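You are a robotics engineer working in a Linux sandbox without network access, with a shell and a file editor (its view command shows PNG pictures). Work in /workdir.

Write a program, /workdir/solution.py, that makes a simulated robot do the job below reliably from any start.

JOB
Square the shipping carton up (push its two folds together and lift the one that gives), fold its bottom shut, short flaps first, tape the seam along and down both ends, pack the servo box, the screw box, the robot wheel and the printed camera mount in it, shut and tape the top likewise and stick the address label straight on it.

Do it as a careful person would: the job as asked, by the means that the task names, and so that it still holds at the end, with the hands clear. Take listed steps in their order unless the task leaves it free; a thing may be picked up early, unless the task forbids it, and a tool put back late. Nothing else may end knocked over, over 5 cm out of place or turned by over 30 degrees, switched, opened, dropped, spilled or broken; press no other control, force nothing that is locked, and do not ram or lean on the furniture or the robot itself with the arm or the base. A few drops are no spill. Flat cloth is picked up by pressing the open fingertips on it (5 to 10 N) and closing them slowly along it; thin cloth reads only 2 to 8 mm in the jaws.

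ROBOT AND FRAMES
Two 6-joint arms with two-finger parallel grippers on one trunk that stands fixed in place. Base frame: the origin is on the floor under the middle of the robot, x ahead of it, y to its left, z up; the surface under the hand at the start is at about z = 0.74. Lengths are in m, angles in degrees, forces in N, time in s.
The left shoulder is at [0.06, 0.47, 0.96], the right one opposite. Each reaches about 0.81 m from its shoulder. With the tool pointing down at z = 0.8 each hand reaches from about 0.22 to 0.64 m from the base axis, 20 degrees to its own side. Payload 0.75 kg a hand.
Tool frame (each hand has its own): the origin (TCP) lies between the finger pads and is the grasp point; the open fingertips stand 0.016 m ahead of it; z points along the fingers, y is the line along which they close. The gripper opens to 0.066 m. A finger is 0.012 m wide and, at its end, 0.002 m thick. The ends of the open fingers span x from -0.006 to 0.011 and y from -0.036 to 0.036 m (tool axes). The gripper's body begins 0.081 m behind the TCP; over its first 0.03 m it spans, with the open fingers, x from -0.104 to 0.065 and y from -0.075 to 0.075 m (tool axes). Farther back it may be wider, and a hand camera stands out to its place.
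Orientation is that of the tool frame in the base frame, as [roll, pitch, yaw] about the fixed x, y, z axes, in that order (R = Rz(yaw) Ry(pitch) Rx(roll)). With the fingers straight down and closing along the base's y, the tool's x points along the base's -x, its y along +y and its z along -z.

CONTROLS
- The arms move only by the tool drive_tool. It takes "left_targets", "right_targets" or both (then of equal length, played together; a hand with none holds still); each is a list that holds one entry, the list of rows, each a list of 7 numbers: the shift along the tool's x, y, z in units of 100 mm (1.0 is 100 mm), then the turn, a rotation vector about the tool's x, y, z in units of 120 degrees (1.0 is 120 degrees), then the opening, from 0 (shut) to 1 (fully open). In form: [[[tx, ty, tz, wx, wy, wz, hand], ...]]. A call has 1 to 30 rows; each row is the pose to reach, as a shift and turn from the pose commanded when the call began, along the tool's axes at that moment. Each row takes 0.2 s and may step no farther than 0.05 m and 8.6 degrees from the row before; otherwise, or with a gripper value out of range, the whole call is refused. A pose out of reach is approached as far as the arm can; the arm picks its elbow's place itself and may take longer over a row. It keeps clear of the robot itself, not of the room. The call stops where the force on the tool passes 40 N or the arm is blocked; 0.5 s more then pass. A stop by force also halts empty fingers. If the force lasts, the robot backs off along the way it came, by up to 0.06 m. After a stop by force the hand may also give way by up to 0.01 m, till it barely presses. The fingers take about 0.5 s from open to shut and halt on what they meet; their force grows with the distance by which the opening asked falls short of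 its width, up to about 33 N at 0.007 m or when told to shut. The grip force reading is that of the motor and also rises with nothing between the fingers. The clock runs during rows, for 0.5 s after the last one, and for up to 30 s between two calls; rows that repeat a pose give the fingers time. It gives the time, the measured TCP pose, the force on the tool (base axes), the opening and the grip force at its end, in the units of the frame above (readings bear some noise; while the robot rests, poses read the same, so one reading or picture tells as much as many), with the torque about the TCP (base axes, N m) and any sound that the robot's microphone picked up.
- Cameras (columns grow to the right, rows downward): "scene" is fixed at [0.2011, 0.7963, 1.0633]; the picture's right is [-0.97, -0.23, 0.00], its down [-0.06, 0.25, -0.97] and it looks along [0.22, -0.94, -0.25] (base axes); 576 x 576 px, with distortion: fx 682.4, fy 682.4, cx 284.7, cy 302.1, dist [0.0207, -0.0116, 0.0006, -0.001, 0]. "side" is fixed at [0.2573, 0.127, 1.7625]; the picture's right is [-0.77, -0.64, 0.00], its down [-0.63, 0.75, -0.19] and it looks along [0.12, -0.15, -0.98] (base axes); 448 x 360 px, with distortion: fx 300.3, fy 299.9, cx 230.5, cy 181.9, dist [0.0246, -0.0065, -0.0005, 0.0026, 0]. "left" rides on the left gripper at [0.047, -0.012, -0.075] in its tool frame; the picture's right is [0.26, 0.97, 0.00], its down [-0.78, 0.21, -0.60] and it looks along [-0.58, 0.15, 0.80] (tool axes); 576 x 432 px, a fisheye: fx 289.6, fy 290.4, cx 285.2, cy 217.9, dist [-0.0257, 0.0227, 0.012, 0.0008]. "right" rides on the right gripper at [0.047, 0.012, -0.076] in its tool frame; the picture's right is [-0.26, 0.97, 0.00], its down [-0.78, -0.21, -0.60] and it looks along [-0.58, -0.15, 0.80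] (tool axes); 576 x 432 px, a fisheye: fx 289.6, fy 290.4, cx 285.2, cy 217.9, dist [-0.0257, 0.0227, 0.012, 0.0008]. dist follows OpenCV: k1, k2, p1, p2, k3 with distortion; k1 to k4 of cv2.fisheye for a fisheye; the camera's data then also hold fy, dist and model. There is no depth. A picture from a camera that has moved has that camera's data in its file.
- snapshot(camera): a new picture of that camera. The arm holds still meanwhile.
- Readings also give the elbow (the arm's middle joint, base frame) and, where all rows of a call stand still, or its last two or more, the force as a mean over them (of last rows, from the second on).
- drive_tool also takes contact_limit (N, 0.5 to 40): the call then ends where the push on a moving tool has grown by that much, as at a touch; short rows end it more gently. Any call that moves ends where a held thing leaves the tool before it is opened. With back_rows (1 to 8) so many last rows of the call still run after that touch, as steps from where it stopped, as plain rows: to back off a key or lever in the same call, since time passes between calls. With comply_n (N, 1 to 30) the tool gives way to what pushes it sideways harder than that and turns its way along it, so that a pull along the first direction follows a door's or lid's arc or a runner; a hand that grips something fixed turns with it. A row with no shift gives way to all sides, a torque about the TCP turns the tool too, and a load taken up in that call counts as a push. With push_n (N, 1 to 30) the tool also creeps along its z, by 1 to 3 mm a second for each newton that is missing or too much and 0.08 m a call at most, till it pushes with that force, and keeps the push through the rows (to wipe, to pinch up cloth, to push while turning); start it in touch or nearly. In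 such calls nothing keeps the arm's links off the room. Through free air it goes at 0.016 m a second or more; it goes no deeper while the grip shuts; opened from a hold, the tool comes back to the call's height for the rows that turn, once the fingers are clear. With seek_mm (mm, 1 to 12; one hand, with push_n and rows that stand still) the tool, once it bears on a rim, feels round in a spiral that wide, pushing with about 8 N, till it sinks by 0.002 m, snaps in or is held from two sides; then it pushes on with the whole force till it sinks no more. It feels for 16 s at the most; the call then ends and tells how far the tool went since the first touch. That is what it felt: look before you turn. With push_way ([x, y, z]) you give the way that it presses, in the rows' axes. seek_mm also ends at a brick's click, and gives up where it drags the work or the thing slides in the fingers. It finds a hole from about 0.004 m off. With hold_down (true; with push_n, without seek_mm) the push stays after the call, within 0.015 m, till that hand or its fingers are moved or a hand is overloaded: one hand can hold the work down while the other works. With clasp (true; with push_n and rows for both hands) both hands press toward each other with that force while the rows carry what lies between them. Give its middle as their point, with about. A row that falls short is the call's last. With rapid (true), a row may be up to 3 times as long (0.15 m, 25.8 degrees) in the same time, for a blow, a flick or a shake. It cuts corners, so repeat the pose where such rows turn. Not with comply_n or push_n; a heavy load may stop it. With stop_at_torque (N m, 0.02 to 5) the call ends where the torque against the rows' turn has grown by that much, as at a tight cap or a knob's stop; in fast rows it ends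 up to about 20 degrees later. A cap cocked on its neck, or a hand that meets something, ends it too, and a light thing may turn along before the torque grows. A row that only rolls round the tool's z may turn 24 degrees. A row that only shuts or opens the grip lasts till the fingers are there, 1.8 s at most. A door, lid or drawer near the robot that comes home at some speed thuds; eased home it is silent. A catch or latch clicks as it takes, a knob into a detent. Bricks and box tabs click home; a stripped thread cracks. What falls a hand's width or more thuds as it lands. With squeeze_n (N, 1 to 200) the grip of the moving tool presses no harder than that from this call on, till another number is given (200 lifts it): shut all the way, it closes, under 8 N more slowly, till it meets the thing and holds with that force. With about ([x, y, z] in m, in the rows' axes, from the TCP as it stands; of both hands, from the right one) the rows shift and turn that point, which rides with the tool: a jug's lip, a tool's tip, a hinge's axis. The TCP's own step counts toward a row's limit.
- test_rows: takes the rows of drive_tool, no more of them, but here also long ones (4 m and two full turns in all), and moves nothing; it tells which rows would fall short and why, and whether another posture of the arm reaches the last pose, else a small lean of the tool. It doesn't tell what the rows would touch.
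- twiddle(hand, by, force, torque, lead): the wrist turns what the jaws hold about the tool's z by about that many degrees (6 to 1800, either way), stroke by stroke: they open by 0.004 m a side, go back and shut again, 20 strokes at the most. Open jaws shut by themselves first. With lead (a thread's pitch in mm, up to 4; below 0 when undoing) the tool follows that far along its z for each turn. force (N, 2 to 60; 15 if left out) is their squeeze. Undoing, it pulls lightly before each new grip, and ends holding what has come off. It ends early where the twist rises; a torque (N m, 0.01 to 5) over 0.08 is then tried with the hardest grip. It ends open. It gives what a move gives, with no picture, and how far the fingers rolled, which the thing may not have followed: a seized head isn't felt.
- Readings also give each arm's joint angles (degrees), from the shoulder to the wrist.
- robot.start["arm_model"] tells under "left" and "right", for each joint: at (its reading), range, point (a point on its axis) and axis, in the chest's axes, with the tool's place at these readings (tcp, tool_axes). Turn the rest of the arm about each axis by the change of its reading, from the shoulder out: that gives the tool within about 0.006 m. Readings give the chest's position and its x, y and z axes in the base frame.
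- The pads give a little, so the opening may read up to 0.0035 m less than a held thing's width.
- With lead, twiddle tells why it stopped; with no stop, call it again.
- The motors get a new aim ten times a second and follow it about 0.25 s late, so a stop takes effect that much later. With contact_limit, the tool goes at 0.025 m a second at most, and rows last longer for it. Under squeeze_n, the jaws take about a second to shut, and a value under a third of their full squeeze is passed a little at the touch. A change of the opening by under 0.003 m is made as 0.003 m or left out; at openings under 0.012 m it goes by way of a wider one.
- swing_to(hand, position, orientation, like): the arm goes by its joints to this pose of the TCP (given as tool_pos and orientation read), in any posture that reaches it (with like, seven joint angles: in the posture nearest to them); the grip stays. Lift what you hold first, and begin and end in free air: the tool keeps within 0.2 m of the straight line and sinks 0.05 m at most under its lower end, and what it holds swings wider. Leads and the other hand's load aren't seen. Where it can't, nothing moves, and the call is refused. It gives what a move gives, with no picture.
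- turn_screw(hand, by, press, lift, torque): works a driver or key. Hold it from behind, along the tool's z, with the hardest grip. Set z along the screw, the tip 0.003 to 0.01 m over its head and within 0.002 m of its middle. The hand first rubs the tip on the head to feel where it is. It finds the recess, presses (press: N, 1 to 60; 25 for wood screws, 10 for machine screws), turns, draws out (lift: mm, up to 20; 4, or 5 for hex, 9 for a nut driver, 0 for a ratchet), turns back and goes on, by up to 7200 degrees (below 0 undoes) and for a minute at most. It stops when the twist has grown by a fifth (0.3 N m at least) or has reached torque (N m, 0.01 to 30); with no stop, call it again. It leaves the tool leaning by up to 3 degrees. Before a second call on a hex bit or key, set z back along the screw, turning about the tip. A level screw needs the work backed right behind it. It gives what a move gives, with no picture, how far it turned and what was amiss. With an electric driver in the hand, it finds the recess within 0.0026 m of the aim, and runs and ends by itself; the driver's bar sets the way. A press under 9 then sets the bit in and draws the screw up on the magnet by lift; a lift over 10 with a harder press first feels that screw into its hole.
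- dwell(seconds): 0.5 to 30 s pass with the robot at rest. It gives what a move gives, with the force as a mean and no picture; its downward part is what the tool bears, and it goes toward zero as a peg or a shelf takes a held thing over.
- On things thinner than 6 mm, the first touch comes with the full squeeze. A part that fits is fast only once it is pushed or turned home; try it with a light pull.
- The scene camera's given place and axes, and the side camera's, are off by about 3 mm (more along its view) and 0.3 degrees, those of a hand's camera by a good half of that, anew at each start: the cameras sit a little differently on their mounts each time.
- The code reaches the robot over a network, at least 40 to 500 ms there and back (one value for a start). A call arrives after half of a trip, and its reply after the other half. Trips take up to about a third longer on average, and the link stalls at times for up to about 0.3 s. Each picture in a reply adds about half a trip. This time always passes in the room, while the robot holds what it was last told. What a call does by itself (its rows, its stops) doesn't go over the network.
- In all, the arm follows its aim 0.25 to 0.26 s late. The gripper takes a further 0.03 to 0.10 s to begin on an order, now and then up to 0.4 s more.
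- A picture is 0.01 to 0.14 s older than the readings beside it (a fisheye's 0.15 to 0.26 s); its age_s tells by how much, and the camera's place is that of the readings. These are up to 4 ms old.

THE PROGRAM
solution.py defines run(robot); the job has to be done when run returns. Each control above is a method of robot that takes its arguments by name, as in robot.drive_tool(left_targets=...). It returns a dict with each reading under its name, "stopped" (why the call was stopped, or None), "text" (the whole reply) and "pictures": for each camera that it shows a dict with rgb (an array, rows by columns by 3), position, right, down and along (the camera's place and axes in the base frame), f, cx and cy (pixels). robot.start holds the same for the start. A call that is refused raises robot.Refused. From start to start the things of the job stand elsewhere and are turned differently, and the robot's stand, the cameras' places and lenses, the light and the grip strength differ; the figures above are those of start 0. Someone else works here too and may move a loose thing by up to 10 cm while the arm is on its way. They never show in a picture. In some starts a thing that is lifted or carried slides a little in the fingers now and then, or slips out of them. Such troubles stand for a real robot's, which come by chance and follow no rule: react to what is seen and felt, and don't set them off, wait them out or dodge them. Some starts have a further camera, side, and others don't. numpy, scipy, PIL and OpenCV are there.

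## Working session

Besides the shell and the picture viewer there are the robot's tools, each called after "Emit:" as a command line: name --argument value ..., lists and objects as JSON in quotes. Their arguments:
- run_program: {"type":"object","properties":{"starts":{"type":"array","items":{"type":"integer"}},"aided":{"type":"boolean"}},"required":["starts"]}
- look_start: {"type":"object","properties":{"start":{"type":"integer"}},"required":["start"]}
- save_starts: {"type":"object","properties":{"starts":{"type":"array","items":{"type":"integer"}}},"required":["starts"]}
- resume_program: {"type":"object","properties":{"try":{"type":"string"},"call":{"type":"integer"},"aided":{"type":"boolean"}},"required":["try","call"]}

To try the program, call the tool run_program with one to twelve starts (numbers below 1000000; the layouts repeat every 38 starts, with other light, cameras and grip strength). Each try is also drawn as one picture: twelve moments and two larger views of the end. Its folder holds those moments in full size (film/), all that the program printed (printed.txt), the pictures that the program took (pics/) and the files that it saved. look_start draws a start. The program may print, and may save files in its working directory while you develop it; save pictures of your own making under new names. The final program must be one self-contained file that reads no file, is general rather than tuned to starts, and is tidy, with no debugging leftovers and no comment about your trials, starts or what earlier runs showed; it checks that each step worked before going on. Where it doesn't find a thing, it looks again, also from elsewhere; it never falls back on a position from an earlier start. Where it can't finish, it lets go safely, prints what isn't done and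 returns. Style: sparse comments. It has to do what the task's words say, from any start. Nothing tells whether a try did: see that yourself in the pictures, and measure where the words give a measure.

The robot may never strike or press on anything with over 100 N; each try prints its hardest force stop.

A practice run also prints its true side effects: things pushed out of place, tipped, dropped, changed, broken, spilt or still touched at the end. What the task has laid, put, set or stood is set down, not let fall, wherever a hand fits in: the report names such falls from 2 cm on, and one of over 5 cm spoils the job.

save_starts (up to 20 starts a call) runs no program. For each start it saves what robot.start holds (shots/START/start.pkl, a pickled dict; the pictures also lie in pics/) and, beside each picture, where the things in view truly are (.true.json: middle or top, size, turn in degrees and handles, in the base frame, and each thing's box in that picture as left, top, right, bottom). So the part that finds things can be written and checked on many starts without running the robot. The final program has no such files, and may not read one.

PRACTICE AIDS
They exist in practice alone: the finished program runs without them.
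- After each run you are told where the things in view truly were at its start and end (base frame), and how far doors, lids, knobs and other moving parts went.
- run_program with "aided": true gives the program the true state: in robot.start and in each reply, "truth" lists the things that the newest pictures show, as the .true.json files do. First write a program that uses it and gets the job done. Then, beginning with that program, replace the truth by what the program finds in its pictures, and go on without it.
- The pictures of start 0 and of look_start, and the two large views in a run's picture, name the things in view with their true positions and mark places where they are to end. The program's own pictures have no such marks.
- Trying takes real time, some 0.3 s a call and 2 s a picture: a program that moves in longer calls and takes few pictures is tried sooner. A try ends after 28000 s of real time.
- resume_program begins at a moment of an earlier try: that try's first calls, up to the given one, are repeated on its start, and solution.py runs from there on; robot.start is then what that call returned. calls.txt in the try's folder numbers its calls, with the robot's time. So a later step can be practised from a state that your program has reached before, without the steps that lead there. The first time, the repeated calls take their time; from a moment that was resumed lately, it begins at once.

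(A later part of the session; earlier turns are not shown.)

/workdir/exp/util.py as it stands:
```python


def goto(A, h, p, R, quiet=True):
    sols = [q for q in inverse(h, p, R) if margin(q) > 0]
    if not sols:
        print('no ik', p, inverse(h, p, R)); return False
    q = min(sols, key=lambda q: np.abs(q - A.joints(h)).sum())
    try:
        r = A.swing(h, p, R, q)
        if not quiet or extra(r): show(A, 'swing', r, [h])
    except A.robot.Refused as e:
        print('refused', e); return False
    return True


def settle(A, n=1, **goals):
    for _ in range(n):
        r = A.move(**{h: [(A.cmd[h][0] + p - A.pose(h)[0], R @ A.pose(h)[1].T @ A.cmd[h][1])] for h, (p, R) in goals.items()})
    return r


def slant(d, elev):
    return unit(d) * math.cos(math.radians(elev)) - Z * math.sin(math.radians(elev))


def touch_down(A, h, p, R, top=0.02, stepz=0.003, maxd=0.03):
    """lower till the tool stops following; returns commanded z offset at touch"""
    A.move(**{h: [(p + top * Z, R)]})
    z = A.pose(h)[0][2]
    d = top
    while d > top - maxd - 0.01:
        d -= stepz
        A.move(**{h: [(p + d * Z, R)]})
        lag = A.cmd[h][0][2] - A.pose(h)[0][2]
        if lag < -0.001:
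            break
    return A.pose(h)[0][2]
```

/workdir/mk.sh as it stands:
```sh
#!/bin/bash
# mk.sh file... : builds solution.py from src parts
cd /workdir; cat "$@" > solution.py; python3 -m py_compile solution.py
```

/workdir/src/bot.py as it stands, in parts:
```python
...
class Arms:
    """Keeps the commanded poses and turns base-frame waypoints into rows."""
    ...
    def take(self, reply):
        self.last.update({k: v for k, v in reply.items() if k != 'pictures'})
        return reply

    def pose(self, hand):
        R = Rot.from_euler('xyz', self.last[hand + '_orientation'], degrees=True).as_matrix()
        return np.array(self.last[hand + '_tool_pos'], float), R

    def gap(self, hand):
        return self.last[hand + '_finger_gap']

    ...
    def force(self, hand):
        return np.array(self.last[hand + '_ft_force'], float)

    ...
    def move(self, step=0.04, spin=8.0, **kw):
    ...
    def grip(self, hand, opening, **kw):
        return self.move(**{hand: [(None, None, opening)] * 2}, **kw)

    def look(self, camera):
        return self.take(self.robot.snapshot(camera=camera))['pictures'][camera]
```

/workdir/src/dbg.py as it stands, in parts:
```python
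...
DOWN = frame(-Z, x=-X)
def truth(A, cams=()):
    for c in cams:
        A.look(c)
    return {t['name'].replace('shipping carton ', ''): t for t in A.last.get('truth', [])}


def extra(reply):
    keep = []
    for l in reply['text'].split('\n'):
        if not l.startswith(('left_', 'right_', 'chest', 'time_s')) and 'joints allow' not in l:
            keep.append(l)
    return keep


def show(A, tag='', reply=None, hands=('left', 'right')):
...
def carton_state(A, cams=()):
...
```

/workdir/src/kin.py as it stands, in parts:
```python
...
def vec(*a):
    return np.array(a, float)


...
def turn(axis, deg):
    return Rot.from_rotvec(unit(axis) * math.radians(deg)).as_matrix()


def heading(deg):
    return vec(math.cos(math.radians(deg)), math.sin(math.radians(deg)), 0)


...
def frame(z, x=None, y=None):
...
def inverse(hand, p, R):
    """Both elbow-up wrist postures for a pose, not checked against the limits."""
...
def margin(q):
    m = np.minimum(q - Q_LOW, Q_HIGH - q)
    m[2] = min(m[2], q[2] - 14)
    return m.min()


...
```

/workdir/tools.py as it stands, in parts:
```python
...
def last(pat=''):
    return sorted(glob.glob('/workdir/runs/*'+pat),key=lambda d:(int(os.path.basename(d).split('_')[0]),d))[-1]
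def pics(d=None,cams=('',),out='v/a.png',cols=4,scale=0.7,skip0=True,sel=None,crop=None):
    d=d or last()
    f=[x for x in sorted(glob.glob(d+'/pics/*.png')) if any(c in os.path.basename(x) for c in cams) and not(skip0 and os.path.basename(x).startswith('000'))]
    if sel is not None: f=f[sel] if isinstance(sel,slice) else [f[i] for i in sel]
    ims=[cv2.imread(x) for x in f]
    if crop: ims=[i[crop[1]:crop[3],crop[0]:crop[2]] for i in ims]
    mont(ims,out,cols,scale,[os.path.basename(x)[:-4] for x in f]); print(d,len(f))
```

Emit:
resume_program --try "007_start1" --call 38 --aided true

```text
start 1: the program ran to its end; ended at 60 s after 14 calls; force stops 1, the hardest at 40 N; side effects: none; picture: runs/009_start1/film.png
truly, at the start (base frame, m): shipping carton middle [0.392, -0.043, 0.742], turned -77.0 degrees; servo box middle [0.318, 0.176, 0.754], turned -115.0 degrees; shipping carton inside top [0.349, -0.053, 0.818], turned -77.0 degrees; screw box middle [0.414, 0.184, 0.756], turned -37.0 degrees; robot wheel middle [0.418, 0.288, 0.751], turned 68.0 degrees; printed camera mount middle [0.33, 0.297, 0.757], turned 37.0 degrees; address label middle [0.592, 0.253, 0.815], turned -87.0 degrees; shipping carton left bottom flap middle [0.303, -0.032, 0.748], turned to 0.0 degrees (shut 90.0, open 0.0); shipping carton front bottom flap middle [0.305, -0.062, 0.742], turned to 0.0 degrees (shut 90.0, open 0.0); shipping carton left wall middle [0.385, -0.013, 0.748], turned to 2.0 degrees (shut 90.0, open 0.0); shipping carton back bottom flap middle [0.339, -0.208, 0.751], turned to 0.0 degrees (shut 90.0, open 0.0); shipping carton back wall middle [0.425, -0.189, 0.751], turned to 178.0 degrees (shut 90.0, open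 0.0); shipping carton right bottom flap middle [0.349, -0.237, 0.744], turned to -0.0 degrees (shut 90.0, open 0.0); shipping carton left top flap middle [0.468, 0.005, 0.748], turned to 0.0 degrees (shut 90.0, open 0.0); shipping carton front top flap middle [0.479, -0.023, 0.742], turned to 0.0 degrees (shut 90.0, open 0.0); shipping carton back top flap middle [0.512, -0.169, 0.751], turned to 0.0 degrees (shut 90.0, open 0.0)
truly, at the end (base frame, m): shipping carton middle [0.408, -0.054, 0.742], turned -78.0 degrees; servo box middle [0.318, 0.176, 0.754], turned -115.0 degrees; shipping carton inside top [0.365, -0.063, 0.819], turned -78.0 degrees; screw box middle [0.414, 0.184, 0.756], turned -37.0 degrees; robot wheel middle [0.418, 0.288, 0.751], turned 68.0 degrees; printed camera mount middle [0.33, 0.297, 0.757], turned 37.0 degrees; address label middle [0.592, 0.253, 0.815], turned -87.0 degrees; shipping carton left wall middle [0.401, -0.022, 0.765], turned to 14.6 degrees (shut 90.0, open 0.0); shipping carton back wall middle [0.439, -0.196, 0.783], turned to 165.4 degrees (shut 90.0, open 0.0); shipping carton left top flap middle [0.484, -0.004, 0.765], turned to 0.0 degrees (shut 90.0, open 0.0); shipping carton left bottom flap middle [0.318, -0.04, 0.764], turned to 0.0 degrees (shut 90.0, open 0.0); shipping carton back bottom flap middle [0.352, -0.215, 0.783], turned to 0.0 degrees (shut 90.0, open 0.0); shipping carton right bottom flap middle [0.363, -0.246, 0.761], turned to -0.0 degrees (shut 90.0, open 0.0); shipping carton back top flap middle [0.526, -0.177, 0.783], turned to 0.0 degrees (shut 90.0, open 0.0); shipping carton front top flap middle [0.495, -0.035, 0.742], turned to -0.0 degrees (shut 90.0, open 0.0); shipping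 carton front bottom flap middle [0.321, -0.073, 0.742], turned to 0.0 degrees (shut 90.0, open 0.0)
truly, parts that move: shipping carton left bottom flap turns from 90 (shut) to 0 (open) degrees: 0 at the start, 0 to 0 on the way, 0 at the end; shipping carton front bottom flap turns from 90 (shut) to 0 (open) degrees: 0 at the start, 0 to 0 on the way, 0 at the end; shipping carton left wall turns from 90 (shut) to 0 (open) degrees: 2 at the start, 2 to 52.3 on the way, 14.6 at the end; shipping carton back bottom flap turns from 90 (shut) to 0 (open) degrees: 0 at the start, 0 to 0 on the way, 0 at the end; shipping carton back wall turns from 90 (shut) to 0 (open) degrees: 178 at the start, 127.7 to 178 on the way, 165.4 at the end; shipping carton right bottom flap turns from 90 (shut) to 0 (open) degrees: -0 at the start, -0 to -0 on the way, -0 at the end; shipping carton left top flap turns from 90 (shut) to 0 (open) degrees: 0 at the start, 0 to 0 on the way, 0 at the end; shipping carton front top flap turns from 90 (shut) to 0 (open) degrees: 0 at the start, 0 to 0 on the way, -0 at the end
    carton [0.406, -0.054, 0.744] yaw -79.0 tilt 1 bbf=0 btf=0 bw=150 ftf=0 lbf=0 ltf=0 lw=30 rbf=-0 rw=30
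[th 55] t=36.8
   r p=[ 0.4465 -0.253   0.8747] lag=[-4.4 14.2 11.1] dR=3.1 F=[ 2.  -3.2 -4.2] gap=0.0000 q=[25.3 23.6 94.1 10.2 62.2  9.9]
   stops so far: 1, the hardest at 40 N
    carton [0.408, -0.054, 0.742] yaw -78.0 tilt 0 bbf=0 btf=0 bw=128 lbf=0 ltf=0 lw=52 rbf=-0 rtf=-0 rw=52
    carton [0.408, -0.054, 0.742] yaw -78.0 tilt 0 bbf=0 bw=165 lbf=0 ltf=0 lw=15 rbf=-0 rtf=-0 rw=15
    carton [0.408, -0.054, 0.742] yaw -78.0 tilt 0 bbf=0 bw=165 lbf=0 ltf=0 lw=15 rbf=-0 rtf=-0 rw=15
[th 75] t=45.2
   r p=[ 0.4319 -0.1954  0.9041] lag=[-0.4  2.6  3.7] dR=1.6 F=[-4.6 -3.6 -2.3] gap=0.0000 q=[32.5 23.5 88.1  9.9 66.4 16.8]
   stops so far: 1, the hardest at 40 N
    carton [0.408, -0.054, 0.742] yaw -78.0 tilt 0 bbf=0 btf=0 bw=165 fbf=0 ftf=-0 lbf=0 ltf=0 lw=15 rbf=-0
    carton [0.408, -0.054, 0.742] yaw -78.0 tilt 0 bbf=0 btf=0 bw=165 fbf=0 ftf=-0 lbf=0 ltf=0 lw=15 rbf=-0
    carton [0.408, -0.054, 0.742] yaw -78.0 tilt 0 bbf=0 btf=0 bw=165 fbf=0 ftf=-0 lbf=0 ltf=0 lw=15 rbf=-0
[th 90] t=53.9
   r p=[ 0.424  -0.1573  0.9129] lag=[-1.2  2.3 -0. ] dR=1.3 F=[-7.2 -5.8 -1.3] gap=0.0000 q=[37.  25.3 83.3  9.4 68.1 21.8]
   stops so far: 1, the hardest at 40 N
    carton [0.408, -0.054, 0.742] yaw -78.0 tilt 0 bbf=0 btf=0 bw=165 fbf=0 ftf=-0 lbf=0 ltf=0 lw=15 rbf=-0
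    carton [0.408, -0.054, 0.742] yaw -78.0 tilt 0 bbf=0 btf=0 bw=165 fbf=0 ftf=-0 lbf=0 ltf=0 lw=15 rbf=-0
    carton [0.408, -0.054, 0.742] yaw -78.0 tilt 0 bbf=0 btf=0 bw=165 fbf=0 ftf=-0 lbf=0 ltf=0 lw=15 rbf=-0
```

```bash
cd /workdir; python3 -c "
from tools import *
pics(cols=4,scale=0.8)"
```

```text
/workdir/runs/009_start1 5
```

View /workdir/v/a.png

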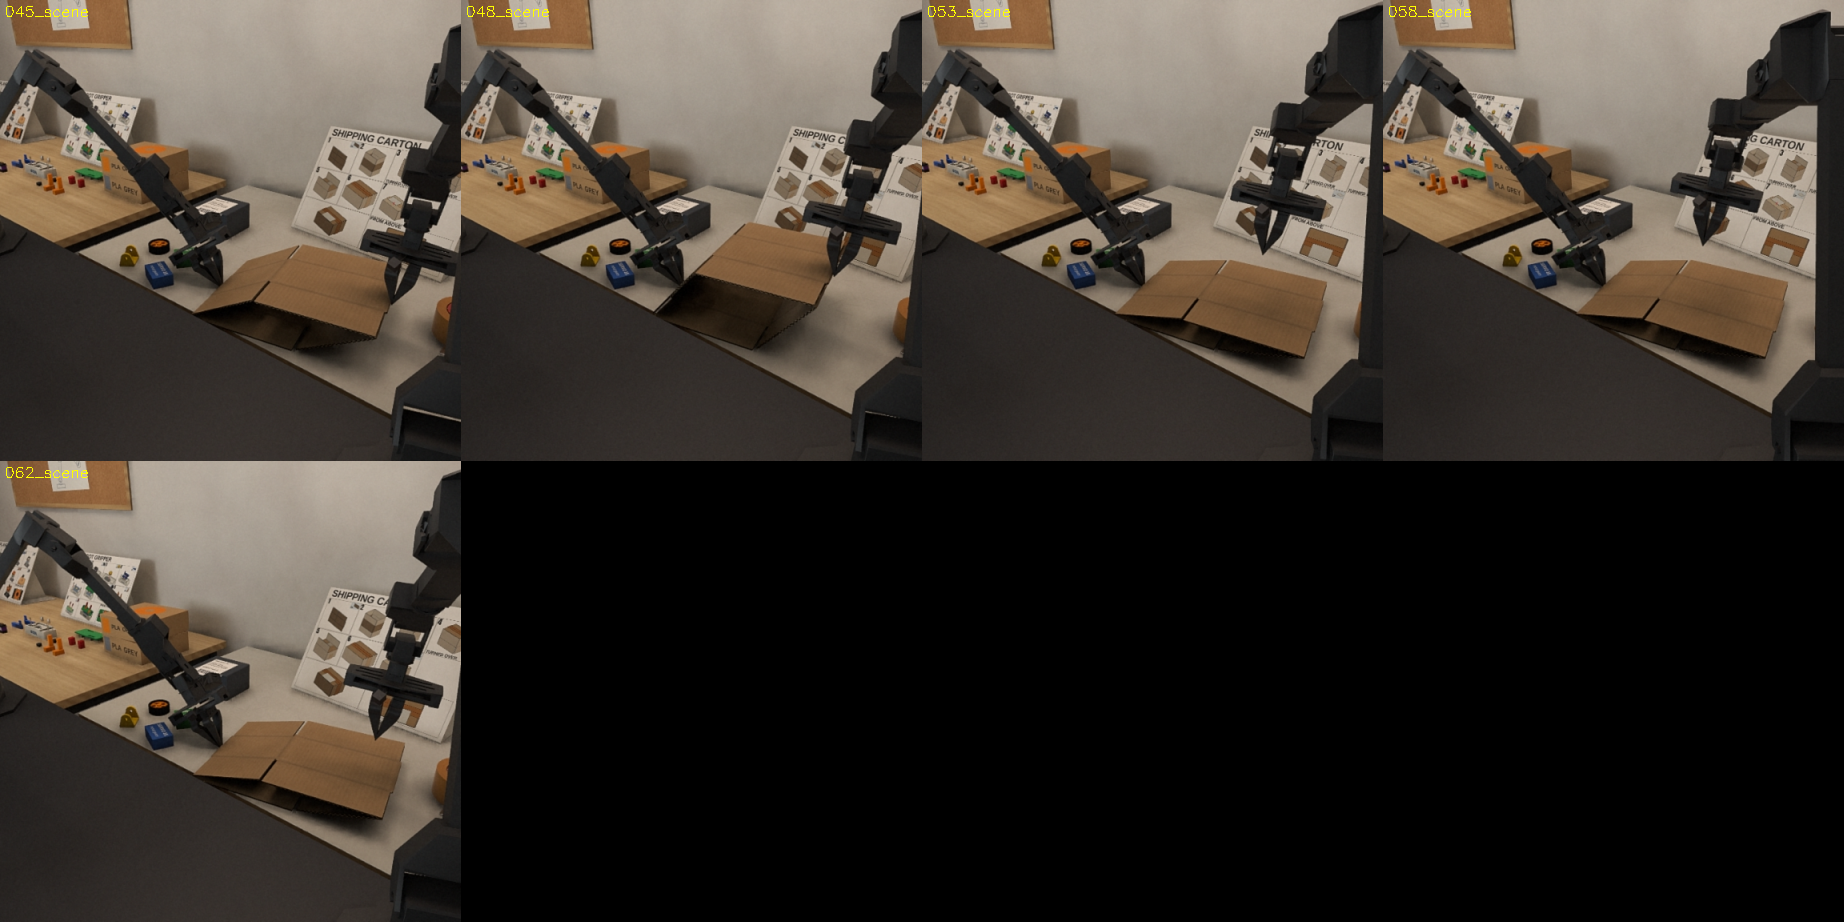

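```bash
cd /workdir
cat > /tmp/t.py <<'EOF'
import sys; sys.path.insert(0,'/workdir')
from tools import *
def gunR(d,phi):
    a=-(d*math.cos(math.radians(phi))+Z*math.sin(math.radians(phi))); c=np.cross(Z,d); return np.column_stack([a,np.cross(c,a),c])
for flip in (1,-1):
  for eps in (60,90,110):
    e=math.radians(eps)
    TR=frame(vec(math.cos(e),0,-math.sin(e)),x=-flip*X); Tp=vec(-0.045,-0.018,-0.005)
    G=turn(Z,-5); g=vec(0.498,-0.405,0.769)
    print(flip,eps,'pick',[q.round(0) for q in inverse('right',g+G@Tp,G@TR) if margin(q)>0])
    for phi in (120,90,45):
        G=gunR(heading(103),phi); g=vec(0.44,-0.25,0.765)-G@vec(0.141,-0.05,0)
        print('   ',phi,[q.round(0) for q in inverse('right',g+G@Tp,G@TR)])
EOF
python3 /tmp/t.py
```

```text
1 60 pick [array([  12.,   24.,  132., -120.,    9.,  135.]), array([ 12.,  24., 132.,  60.,  -9., -45.])]
    120 [array([  4.,   7., 141., 140.,  37.,  56.]), array([   4.,    7.,  141.,  -40.,  -37., -124.])]
    90 [array([  34.,   -1.,  135., -124.,   22.,  -43.]), array([ 34.,  -1., 135.,  56., -22., 137.])]
    45 [array([ 64.,  26., 109., -86.,  64., -98.]), array([ 64.,  26., 109.,  94., -64.,  82.])]
1 90 pick [array([  7.,  29., 110.,  -0.,  41.,  12.])]
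    120 [array([  15.,   25.,  147., -178.,   82.,   30.]), array([  15.,   25.,  147.,    2.,  -82., -150.])]
    90 [array([  36.,   16.,  144., -155.,   71.,   -8.]), array([ 36.,  16., 144.,  25., -71., 172.])]
    45 [array([  60.,   30.,  125., -131.,   73.,  -64.]), array([ 60.,  30., 125.,  49., -73., 116.])]
1 110 pick [array([ 6., 40., 92.,  4., 68.,  9.])]
    120 [array([  23.,   40.,  140., -160.,  107.,   31.]), array([  23.,   40.,  140.,   20., -107., -149.])]
    90 [array([  35.,   33.,  139., -159.,  102.,   -3.]), array([  35.,   33.,  139.,   21., -102.,  177.])]
    45 [array([  52.,   37.,  128., -157.,   91.,  -53.]), array([ 52.,  37., 128.,  23., -91., 127.])]
-1 60 pick [array([  12.,   24.,  132., -120.,    9.,  -45.]), array([ 12.,  24., 132.,  60.,  -9., 135.])]
    120 [array([   4.,    7.,  141.,  140.,   37., -124.]), array([  4.,   7., 141., -40., -37.,  56.])]
    90 [array([  34.,   -1.,  135., -124.,   22.,  137.]), array([ 34.,  -1., 135.,  56., -22., -43.])]
    45 [array([ 64.,  26., 109., -86.,  64.,  82.]), array([ 64.,  26., 109.,  94., -64., -98.])]
-1 90 pick [array([   7.,   29.,  110.,   -0.,   41., -168.])]
    120 [array([  15.,   25.,  147., -178.,   82., -150.]), array([ 15.,  25., 147.,   2., -82.,  30.])]
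    90 [array([  36.,   16.,  144., -155.,   71.,  172.]), array([ 36.,  16., 144.,  25., -71.,  -8.])]
    45 [array([  60.,   30.,  125., -131.,   73.,  116.]), array([ 60.,  30., 125.,  49., -73., -64.])]
-1 110 pick [array([   6.,   40.,   92.,    4.,   68., -171.])]
    120 [array([  23.,   40.,  140., -160.,  107., -149.]), array([  23.,   40.,  140.,   20., -107.,   31.])]
    90 [array([  35.,   33.,  139., -159.,  102.,  177.]), array([  35.,   33.,  139.,   21., -102.,   -3.])]
    45 [array([  52.,   37.,  128., -157.,   91.,  127.]), array([ 52.,  37., 128.,  23., -91., -53.])]
```

```bash
cd /workdir; cat >> exp/util.py <<'EOF'


ROLLER = vec(0.141, -0.05, 0)


def gunR(d, phi):
    a = -(d * math.cos(math.radians(phi)) + Z * math.sin(math.radians(phi))); c = np.cross(Z, d)
    return np.column_stack([a, np.cross(c, a), c])


def gun_state(A, Tp, TR, tag=''):
    g = truth(A).get('red tape gun')
    p, R = A.pose('right')
    G = R @ TR.T; o = p - G @ Tp
    lag = (A.cmd['right'][0] + A.cmd['right'][1] @ TR.T @ (ROLLER - Tp)) - (o + G @ ROLLER)
    s = '%s t=%.0f roller %s lag %s F %s gap %.4f' % (tag, A.last['time_s'], (o + G @ ROLLER).round(3), (lag * 1000).round(0), A.force('right'), A.gap('right'))
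    if g:
        s += ' true-est centre %s handle %s' % (((np.array(g['centre']) - o) * 1000).round(0), ((np.array(g['handles'][0]) - o - G @ vec(-0.094, -0.018, 0)) * 1000).round(0))
    print(s, [e for e in extra(A.last) if 'stops so far' not in e])
EOF
cat > exp/e6.py <<'EOF'


def run(robot):
    A = Arms(robot)
    goto(A, 'right', vec(0.45, -0.42, 0.92), DOWN)
    T = truth(A, ['right'])
    g = np.array(T['red tape gun']['centre']); G = turn(Z, T['red tape gun']['yaw'])
    TR = frame(-Z, x=-X); Tp = vec(-0.048, -0.018, -0.005)
    p, R = g + G @ Tp, G @ TR
    A.move(right=[(p + 0.07 * Z, R, 0.7)])
    A.move(right=[(p + 0.003 * Z, R)], step=0.02)
    settle(A, right=(p, R)); show(A, 'at', None, ['right'])
    A.look('right')
    A.grip('right', 0); gun_state(A, Tp, TR, 'grip')
    A.move(right=[(p + 0.1 * Z, R)], step=0.015); gun_state(A, Tp, TR, 'lift')
    A.look('right'); A.look('scene')
    A.move(right=[(p + 0.2 * Z, R)], step=0.025)
    d = heading(103)
    def tool(r, phi):
        G = gunR(d, phi)
        return r + G @ (Tp - ROLLER), G @ TR
    r0 = vec(0.44, -0.25, 0.764)
    goto(A, 'right', *tool(r0 + 0.06 * Z, 80), False); gun_state(A, Tp, TR, 'up')
    A.look('right'); A.look('scene')
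    RL = frame(slant(heading(-55), 70), x=-Z)
    A.grip('left', 0)
    goto(A, 'left', vec(0.33, 0.02, 0.8), RL)
    A.move(left=[(vec(0.33, 0.02, 0.758),)], step=0.01); show(A, 'left', None, ['left'])
    for dz in (0.03, 0.02, 0.015, 0.01, 0.005, 0, -0.004):
        A.move(right=[tool(r0 + dz * Z, 80)], step=0.01); gun_state(A, Tp, TR, 'dz %.3f' % dz)
    A.look('scene')
    for s in (0.02, 0.04, 0.06, 0.08, 0.1, 0.12):
        A.move(right=[tool(r0 + dz * Z + s * d, 80)], step=0.006); gun_state(A, Tp, TR, 's %.3f' % s)
    A.look('scene'); A.look('right'); A.look('side')
    carton_state(A)
EOF
./mk.sh src/kin.py src/bot.py src/cam.py src/dbg.py exp/util.py exp/e6.py
```

```text
(no output)
```

Emit:
run_program --starts '[1]' --aided true

```text
start 1: the program ran to its end; ended at 32 s after 34 calls; force stops 0; side effects: order left is still touched; order left bottom is still touched; tape gun is still touched; picture: runs/010_start1/film.png
truly, at the start (base frame, m): shipping carton middle [0.392, -0.043, 0.742], turned -77.0 degrees; servo box middle [0.318, 0.176, 0.754], turned -115.0 degrees; shipping carton inside top [0.349, -0.053, 0.818], turned -77.0 degrees; screw box middle [0.414, 0.184, 0.756], turned -37.0 degrees; robot wheel middle [0.418, 0.288, 0.751], turned 68.0 degrees; printed camera mount middle [0.33, 0.297, 0.757], turned 37.0 degrees; address label middle [0.592, 0.253, 0.815], turned -87.0 degrees; shipping carton left bottom flap middle [0.303, -0.032, 0.748], turned to 0.0 degrees (shut 90.0, open 0.0); shipping carton front bottom flap middle [0.305, -0.062, 0.742], turned to 0.0 degrees (shut 90.0, open 0.0); shipping carton left wall middle [0.385, -0.013, 0.748], turned to 2.0 degrees (shut 90.0,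 open 0.0); shipping carton back bottom flap middle [0.339, -0.208, 0.751], turned to 0.0 degrees (shut 90.0, open 0.0); shipping carton back wall middle [0.425, -0.189, 0.751], turned to 178.0 degrees (shut 90.0, open 0.0); shipping carton right bottom flap middle [0.349, -0.237, 0.744], turned to -0.0 degrees (shut 90.0, open 0.0); shipping carton left top flap middle [0.468, 0.005, 0.748], turned to 0.0 degrees (shut 90.0, open 0.0); shipping carton front top flap middle [0.479, -0.023, 0.742], turned to 0.0 degrees (shut 90.0, open 0.0); shipping carton back top flap middle [0.512, -0.169, 0.751], turned to 0.0 degrees (shut 90.0, open 0.0)
truly, at the end (base frame, m): shipping carton middle [0.394, -0.046, 0.742], turned -77.0 degrees; servo box middle [0.318, 0.176, 0.754], turned -115.0 degrees; shipping carton inside top [0.351, -0.056, 0.818], turned -77.0 degrees; screw box middle [0.414, 0.184, 0.756], turned -37.0 degrees; robot wheel middle [0.418, 0.288, 0.751], turned 68.0 degrees; printed camera mount middle [0.33, 0.297, 0.757], turned 37.0 degrees; address label middle [0.592, 0.253, 0.815], turned -87.0 degrees; shipping carton left bottom flap middle [0.305, -0.036, 0.748], turned to 0.0 degrees (shut 90.0, open 0.0); shipping carton left wall middle [0.388, -0.017, 0.748], turned to 2.0 degrees (shut 90.0, open 0.0); red tape gun middle [0.486, -0.269, 0.93], turned 4.0 degrees; shipping carton front bottom flap middle [0.308, -0.066, 0.742], turned to 0.0 degrees (shut 90.0, open 0.0); shipping carton left top flap middle [0.471, 0.002, 0.748], turned to 0.0 degrees (shut 90.0, open 0.0); shipping carton front top flap middle [0.481, -0.027, 0.742], turned to 0.0 degrees (shut 90.0, open 0.0); shipping carton back wall middle [0.427, -0.193, 0.751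], turned to 178.0 degrees (shut 90.0, open 0.0); shipping carton back bottom flap middle [0.341, -0.212, 0.751], turned to 0.0 degrees (shut 90.0, open 0.0); shipping carton right bottom flap middle [0.351, -0.241, 0.744], turned to -0.0 degrees (shut 90.0, open 0.0)
truly, parts that move: shipping carton left bottom flap turns from 90 (shut) to 0 (open) degrees: 0 at the start, 0 to 0 on the way, 0 at the end; shipping carton front bottom flap turns from 90 (shut) to 0 (open) degrees: 0 at the start, 0 to 0 on the way, 0 at the end; shipping carton left wall turns from 90 (shut) to 0 (open) degrees: 2 at the start, 2 to 2 on the way, 2 at the end; shipping carton back bottom flap turns from 90 (shut) to 0 (open) degrees: 0 at the start, 0 to 0 on the way, 0 at the end; shipping carton back wall turns from 90 (shut) to 0 (open) degrees: 178 at the start, 178 to 178 on the way, 178 at the end; shipping carton right bottom flap turns from 90 (shut) to 0 (open) degrees: -0 at the start, -0 to -0 on the way, -0 at the end; shipping carton left top flap turns from 90 (shut) to 0 (open) degrees: 0 at the start, 0 to 0 on the way, 0 at the end; shipping carton front top flap turns from 90 (shut) to 0 (open) degrees: 0 at the start, 0 to 0 on the way, 0 at the end
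7 m and 5.0 degrees)']
dz 0.000 t=25 roller [ 0.444 -0.327  0.789] lag [0. 0. 0.] F [-1.9  1.   1.3] gap 0.0217 true-est centre [29. 40. -1.] handle [-23.  -0. -17.] ['right hand out of reach, approached as far as the arm can: row 1 (row 1: joint 4 at its end (1 is at the shoulder); short by 0.009 m and 5.0 degrees)']
dz -0.004 t=26 roller [ 0.445 -0.326  0.787] lag [0. 0. 0.] F [-0.6 -0.8  1.9] gap 0.0217 true-est centre [29. 39. -1.] handle [-23.  -0. -17.] ['right hand out of reach, approached as far as the arm can: row 1 (row 1: joint 4 at its end (1 is at the shoulder); short by 0.009 m and 5.0 degrees)']
s 0.020 t=27 roller [ 0.444 -0.324  0.786] lag [ 0. -0. -0.] F [-2.9  0.2  1.3] gap 0.0217 true-est centre [29. 39. -2.] handle [-23.   1. -18.] ['right hand out of reach, approached as far as the arm can: row 1 (row 1: joint 4 at its end (1 is at the shoulder); short by 0.006 m and 2.0 degrees)']
s 0.040 t=28 roller [ 0.445 -0.323  0.785] lag [0. 0. 0.] F [-1.2 -0.7  0.6] gap 0.0217 true-est centre [29. 39. -2.] handle [-24.   0. -18.] ['right hand out of reach, approached as far as the arm can: row 1 (row 1: joint 4 at its end (1 is at the shoulder); short by 0.005 m and 2.0 degrees)']
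s 0.060 t=28 roller [ 0.445 -0.323  0.785] lag [0. 0. 0.] F [-2.2  0.3  0.7] gap 0.0217 true-est centre [29. 39. -1.] handle [-24.   0. -18.] ['right hand out of reach, approached as far as the arm can: row 1 (row 1: joint 4 at its end (1 is at the shoulder); short by 0.005 m and 1.0 degrees)']
s 0.080 t=29 roller [ 0.446 -0.322  0.785] lag [0. 0. 0.] F [ 0.5 -2.1  1.4] gap 0.0217 true-est centre [30. 40. -1.] handle [-23.   1. -18.] ['right hand out of reach, approached as far as the arm can: row 1 (row 1: joint 4 at its end (1 is at the shoulder); short by 0.005 m and 1.0 degrees)']
s 0.100 t=30 roller [ 0.445 -0.321  0.783] lag [ 0.  0. -0.] F [-2.7 -2.4  1.1] gap 0.0217 true-est centre [29. 40. -0.] handle [-23.   0. -17.] ['right hand out of reach, approached as far as the arm can: row 1 (row 1: joint 4 at its end (1 is at the shoulder); short by 0.005 m and 1.0 degrees)']
s 0.120 t=31 roller [ 0.445 -0.318  0.782] lag [0. 0. 0.] F [-2.2 -1.   0.7] gap 0.0217 true-est centre [29. 40. -1.] handle [-24.   1. -17.] ['right hand out of reach, approached as far as the arm can: row 1 (row 1: joint 4 at its end (1 is at the shoulder); short by 0.005 m and 1.0 degrees)']
    carton [0.394, -0.046, 0.742] yaw -77.0 tilt 0 bbf=0 bw=178 fbf=0 ftf=0 lbf=0 ltf=0 lw=2 rbf=-0
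```

```bash
cd /workdir; head -12 $(ls -d runs/* | tail -1)/printed.txt; python3 -c "
from tools import *
pics(cols=4,scale=0.8,sel=slice(1,None))"
```

```text
[at] t=5.5
   r p=[ 0.4476 -0.419   0.7628] lag=[2.2 0.5 1.9] dR=0.7 F=[-0.1 -0.1  4.3] gap=0.0458 q=[  7.5  29.3 110.6   0.1  40.3  12.8]
grip t=7 roller [ 0.633 -0.469  0.767] lag [2. 2. 4.] F [ 1.9 -1.4  6.7] gap 0.0224 true-est centre [0. 1. 1.] handle [1. 0. 1.] []
lift t=9 roller [ 0.624 -0.47   0.842] lag [10.  3. 27.] F [  1.1   0.7 -10.6] gap 0.0218 true-est centre [  1.   1. -21.] handle [12. -3. 15.] []
refused it found no way there; nothing moved
up t=11 roller [ 0.628 -0.469  0.939] lag [ 6.  2. 30.] F [  1.6  -0.2 -10.4] gap 0.0217 true-est centre [ -4.  -1. -37.] handle [20. -3. 20.] []
[left] t=16.2
   l p=[0.3301 0.0192 0.7645] lag=[-0.1  0.8 -6.5] dR=0.4 F=[-2.6  2.7 15.6] gap=0.0000 q=[59.7 39.2 93.4 -3.4 27.2  7.1]
dz 0.030 t=21 roller [ 0.442 -0.33   0.792] lag [0. 0. 0.] F [1.3 0.6 1.3] gap 0.0217 true-est centre [30. 40. -3.] handle [-23.  -1. -17.] ['right hand out of reach, approached as far as the arm can: row 19 (row 19: joint 4 at its end (1 is at the shoulder); short by 0.01 m and 8.0 degrees)']
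dz 0.020 t=22 roller [ 0.442 -0.33   0.791] lag [0. 0. 0.] F [ 0.8 -0.5  0.6] gap 0.0217 true-est centre [29. 39. -2.] handle [-23.  -1. -17.] ['right hand out of reach, approached as far as the arm can: row 1 (row 1: joint 4 at its end (1 is at the shoulder); short by 0.008 m and 7.0 degrees)']
dz 0.015 t=22 roller [ 0.443 -0.329  0.791] lag [-0. -0.  0.] F [0.2 0.6 1.8] gap 0.0217 true-est centre [29. 39. -2.] handle [-23.  -0. -17.] ['right hand out of reach, approached as far as the arm can: row 1 (row 1: joint 4 at its end (1 is at the shoulder); short by 0.01 m and 7.0 degrees)']
dz 0.010 t=23 roller [ 0.443 -0.328  0.79 ] lag [0. 0. 0.] F [-0.9  0.2  0.6] gap 0.0217 true-est centre [29. 39. -2.] handle [-23.  -1. -17.] ['right hand out of reach, approached as far as the arm can: row 1 (row 1: joint 4 at its end (1 is at the shoulder); short by 0.01 m and 7.0 degrees)']
/workdir/runs/010_start1 9
```

View /workdir/v/a.png

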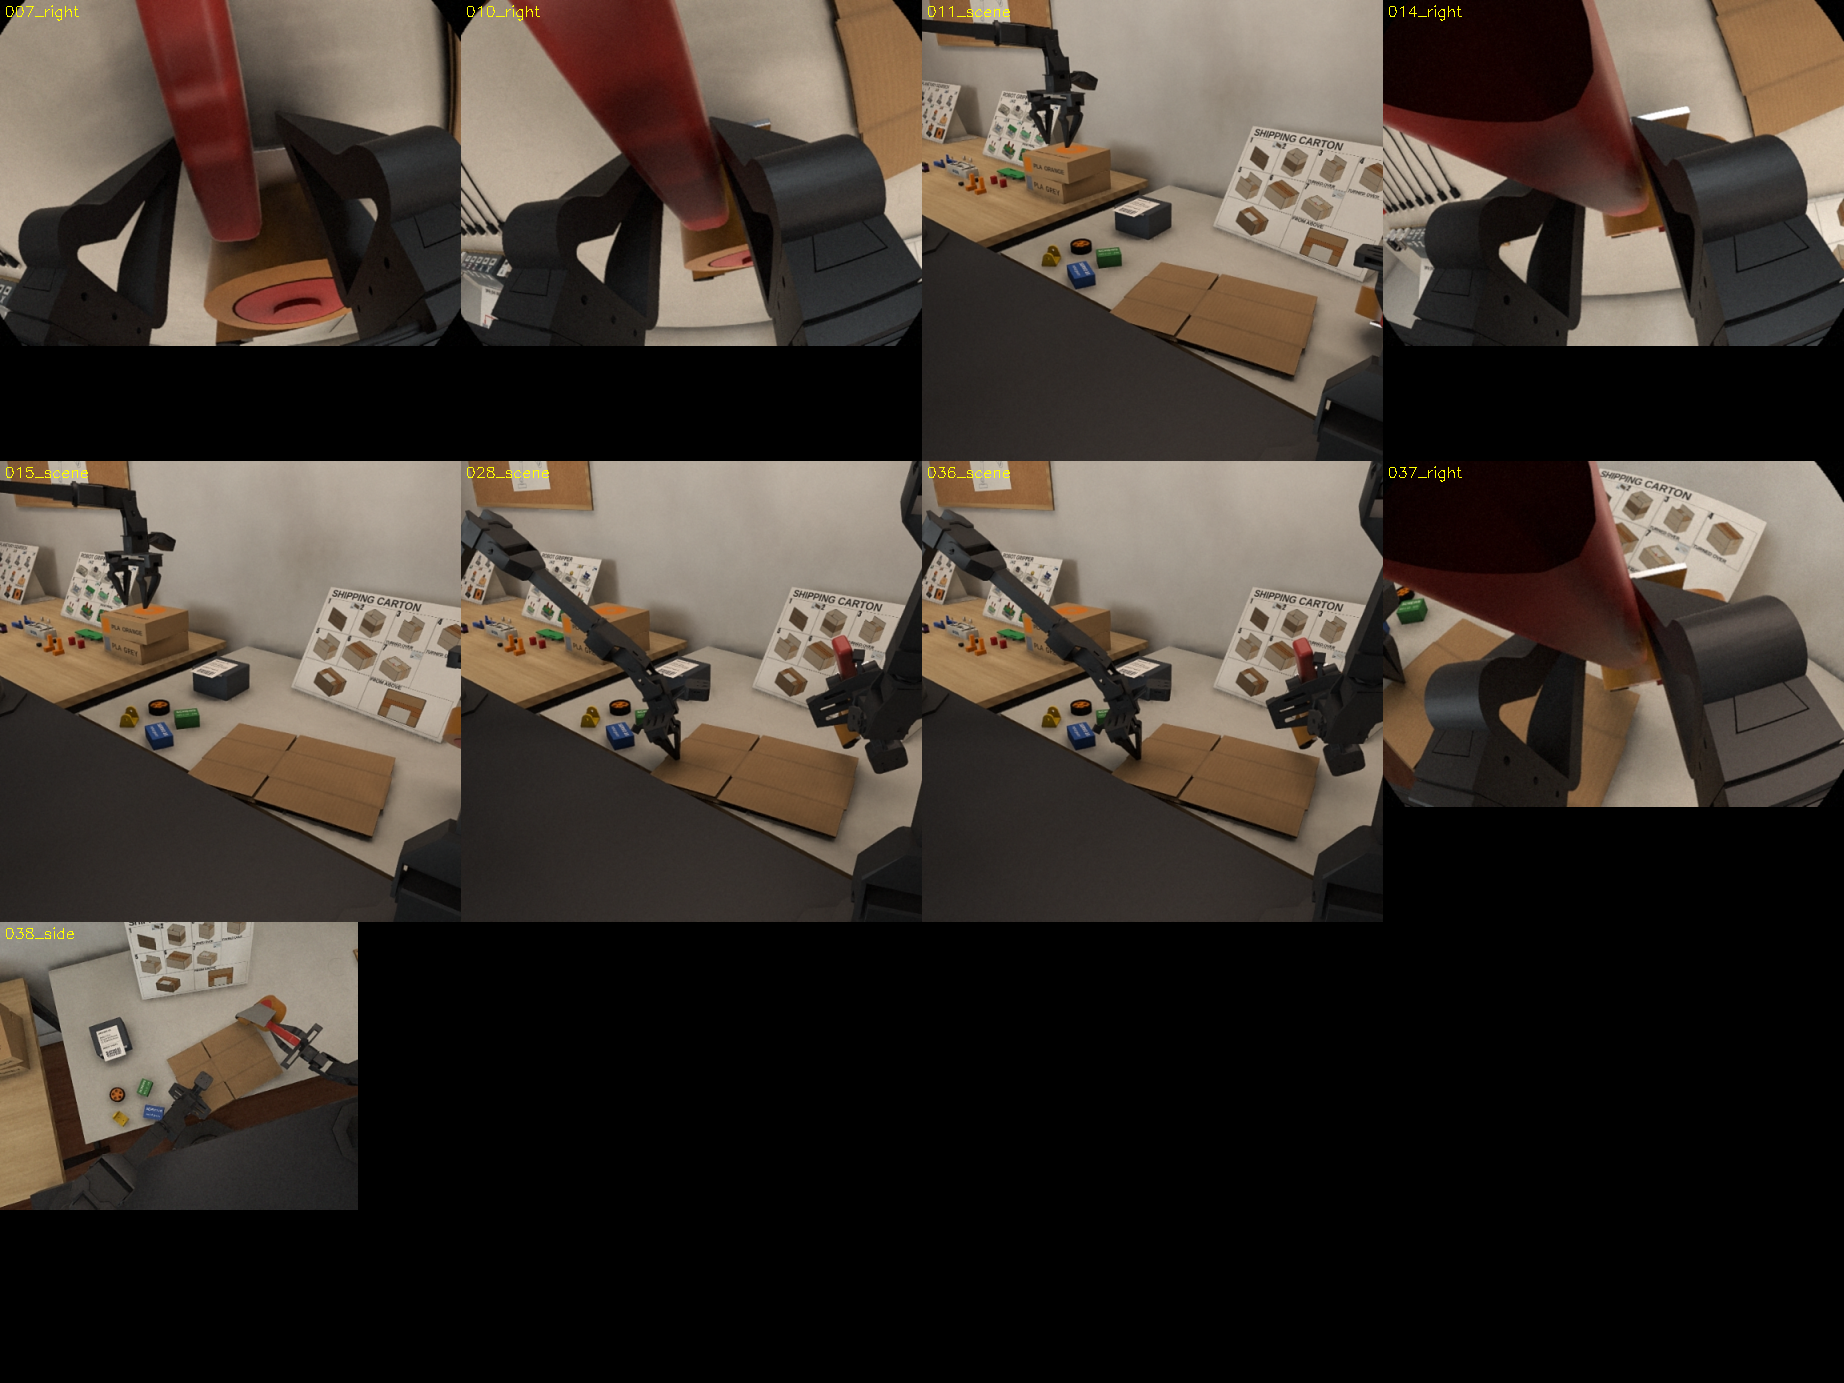

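```bash
cd /workdir
cat >> exp/util.py <<'EOF'


def gun_in_tool(A):
    g = truth(A).get('red tape gun')
    if not g:
        return None
    p, R = A.pose('right')
    c = R.T @ (np.array(g['centre']) - p); h = R.T @ (np.array(g['handles'][0]) - p)
    ang = math.degrees(math.atan2(c[0] - h[0], c[2] - h[2]))
    roll = math.degrees(math.asin((c[1] - h[1]) / np.linalg.norm(c - h))) - 10.85
    return 'h %s pitch %.1f roll %.1f' % ((h * 1000).round(0), ang, roll)
EOF
cat > exp/e7.py <<'EOF'


def run(robot):
    A = Arms(robot)
    goto(A, 'right', vec(0.45, -0.42, 0.92), DOWN)
    T = truth(A, ['right'])
    g = np.array(T['red tape gun']['centre']); G = turn(Z, T['red tape gun']['yaw'])
    TR = frame(slant(X, 75), x=-X); Tp = vec(-0.085, -0.018, 0.0)
    p, R = g + G @ Tp, G @ TR
    A.move(right=[(p + 0.07 * Z, R, 0.7)])
    A.move(right=[(p + 0.003 * Z, R)], step=0.02)
    A.grip('right', 0); print(gun_in_tool(A))
    a = G[:, 0]
    for th in (15, 30, 45, 60, 75):
        t = math.radians(th)
        A.move(right=[(p + 0.23 * ((1 - math.cos(t)) * a * 0.5 + math.sin(t) * Z) + 0.01 * Z, R)], step=0.02); print(th, gun_in_tool(A), A.gap('right'))
    p1 = A.cmd['right'][0] + 0.05 * Z
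    A.move(right=[(p1, R)]); print(gun_in_tool(A)); A.look('right')
    for el in (65, 55):
        A.move(right=[(p1, G @ frame(slant(X, el), x=-X))]); print('el', el, gun_in_tool(A))
    A.move(right=[(p1, G @ DOWN)]); print('down', gun_in_tool(A))
    for sq in (20, 12, 8):
        A.grip('right', 0, squeeze_n=sq); A.take(robot.dwell(seconds=1)); print('sq', sq, gun_in_tool(A), A.gap('right'), A.last['right_gripper_force'])
    A.grip('right', 0, squeeze_n=200); print(gun_in_tool(A), A.last['right_gripper_force'])
    A.move(right=[(vec(0.42, -0.2, 1.04), turn(Z, 13) @ DOWN)], step=0.03); print(gun_in_tool(A)); show(A, '', None, ['right'])
    A.look('right'); A.look('scene')
EOF
./mk.sh src/kin.py src/bot.py src/cam.py src/dbg.py exp/util.py exp/e7.py
```

```text
(no output)
```

Emit:
run_program --starts '[1]' --aided true

```text
start 1: the program ran to its end; ended at 29 s after 25 calls; force stops 0; side effects: tape gun is still touched; picture: runs/011_start1/film.png
truly, at the start (base frame, m): shipping carton middle [0.392, -0.043, 0.742], turned -77.0 degrees; servo box middle [0.318, 0.176, 0.754], turned -115.0 degrees; shipping carton inside top [0.349, -0.053, 0.818], turned -77.0 degrees; screw box middle [0.414, 0.184, 0.756], turned -37.0 degrees; robot wheel middle [0.418, 0.288, 0.751], turned 68.0 degrees; printed camera mount middle [0.33, 0.297, 0.757], turned 37.0 degrees; address label middle [0.592, 0.253, 0.815], turned -87.0 degrees; shipping carton left bottom flap middle [0.303, -0.032, 0.748], turned to 0.0 degrees (shut 90.0, open 0.0); shipping carton front bottom flap middle [0.305, -0.062, 0.742], turned to 0.0 degrees (shut 90.0, open 0.0); shipping carton left wall middle [0.385, -0.013, 0.748], turned to 2.0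 degrees (shut 90.0, open 0.0); shipping carton back bottom flap middle [0.339, -0.208, 0.751], turned to 0.0 degrees (shut 90.0, open 0.0); shipping carton back wall middle [0.425, -0.189, 0.751], turned to 178.0 degrees (shut 90.0, open 0.0); shipping carton right bottom flap middle [0.349, -0.237, 0.744], turned to -0.0 degrees (shut 90.0, open 0.0); shipping carton left top flap middle [0.468, 0.005, 0.748], turned to 0.0 degrees (shut 90.0, open 0.0); shipping carton front top flap middle [0.479, -0.023, 0.742], turned to 0.0 degrees (shut 90.0, open 0.0); shipping carton back top flap middle [0.512, -0.169, 0.751], turned to 0.0 degrees (shut 90.0, open 0.0)
truly, at the end (base frame, m): shipping carton middle [0.392, -0.043, 0.742], turned -77.0 degrees; servo box middle [0.318, 0.176, 0.754], turned -115.0 degrees; shipping carton inside top [0.349, -0.053, 0.818], turned -77.0 degrees; screw box middle [0.414, 0.184, 0.756], turned -37.0 degrees; robot wheel middle [0.418, 0.288, 0.751], turned 68.0 degrees; printed camera mount middle [0.33, 0.297, 0.757], turned 37.0 degrees; address label middle [0.592, 0.253, 0.815], turned -87.0 degrees; red tape gun middle [0.426, -0.186, 0.93], turned -31.0 degrees; shipping carton back wall middle [0.425, -0.189, 0.751], turned to 178.0 degrees (shut 90.0, open 0.0); shipping carton back bottom flap middle [0.339, -0.208, 0.751], turned to 0.0 degrees (shut 90.0, open 0.0); shipping carton back top flap middle [0.512, -0.169, 0.751], turned to 0.0 degrees (shut 90.0, open 0.0); shipping carton right bottom flap middle [0.349, -0.237, 0.744], turned to -0.0 degrees (shut 90.0, open 0.0); shipping carton front bottom flap middle [0.305, -0.062, 0.742], turned to 0.0 degrees (shut 90.0, open 0.0); shipping carton left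 wall middle [0.385, -0.013, 0.748], turned to 2.0 degrees (shut 90.0, open 0.0); shipping carton front top flap middle [0.479, -0.023, 0.742], turned to 0.0 degrees (shut 90.0, open 0.0); shipping carton left bottom flap middle [0.303, -0.032, 0.748], turned to 0.0 degrees (shut 90.0, open 0.0)
truly, parts that move: shipping carton left bottom flap turns from 90 (shut) to 0 (open) degrees: 0 at the start, 0 to 0 on the way, 0 at the end; shipping carton front bottom flap turns from 90 (shut) to 0 (open) degrees: 0 at the start, 0 to 0 on the way, 0 at the end; shipping carton left wall turns from 90 (shut) to 0 (open) degrees: 2 at the start, 2 to 2 on the way, 2 at the end; shipping carton back bottom flap turns from 90 (shut) to 0 (open) degrees: 0 at the start, 0 to 0 on the way, 0 at the end; shipping carton back wall turns from 90 (shut) to 0 (open) degrees: 178 at the start, 178 to 178 on the way, 178 at the end; shipping carton right bottom flap turns from 90 (shut) to 0 (open) degrees: -0 at the start, -0 to -0 on the way, -0 at the end; shipping carton left top flap turns from 90 (shut) to 0 (open) degrees: 0 at the start, 0 to 0 on the way, 0 at the end; shipping carton front top flap turns from 90 (shut) to 0 (open) degrees: 0 at the start, 0 to 0 on the way, 0 at the end
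h [7. 4. 0.] pitch -75.5 roll -0.9
15 h [ 4.  2. -0.] pitch -63.5 roll 4.0 0.0218
30 h [1. 2. 0.] pitch -48.8 roll 2.1 0.0219
45 h [-1.  0.  1.] pitch -34.8 roll 0.4 0.0218
60 h [-4.  0.  2.] pitch -18.8 roll -1.3 0.0217
75 h [-4.  0.  2.] pitch -18.8 roll -1.3 0.0217
h [-5.  0.  2.] pitch -18.5 roll -1.8
el 65 h [-5.  1.  2.] pitch -17.9 roll -1.4
el 55 h [-6.  3.  4.] pitch -4.9 roll -1.9
down h [-5. -0.  5.] pitch -4.5 roll -3.4
sq 20 h [-6. -0.  4.] pitch -3.9 roll -3.5 0.0218 17.4
sq 12 h [-6. -0.  4.] pitch -4.0 roll -3.8 0.0219 11.8
sq 8 h [-6. -1.  4.] pitch -4.0 roll -3.1 0.0219 8.8
h [-5. -1.  4.] pitch -3.9 roll -3.1 28.5
h [-8. -1.  6.] pitch -4.5 roll -3.1
[] t=28.7
   r p=[ 0.4165 -0.2001  1.0307] lag=[3.5 0.1 9.3] dR=1.6 F=[-9.  -7.2 -8.5] gap=0.0217 q=[37.  18.7 70.2  0.2 92.6 23.8]
```

```bash
cd /workdir; python3 -c "
from tools import *
pics(cols=3,scale=1,sel=slice(1,None))"
```

```text
/workdir/runs/011_start1 3
```

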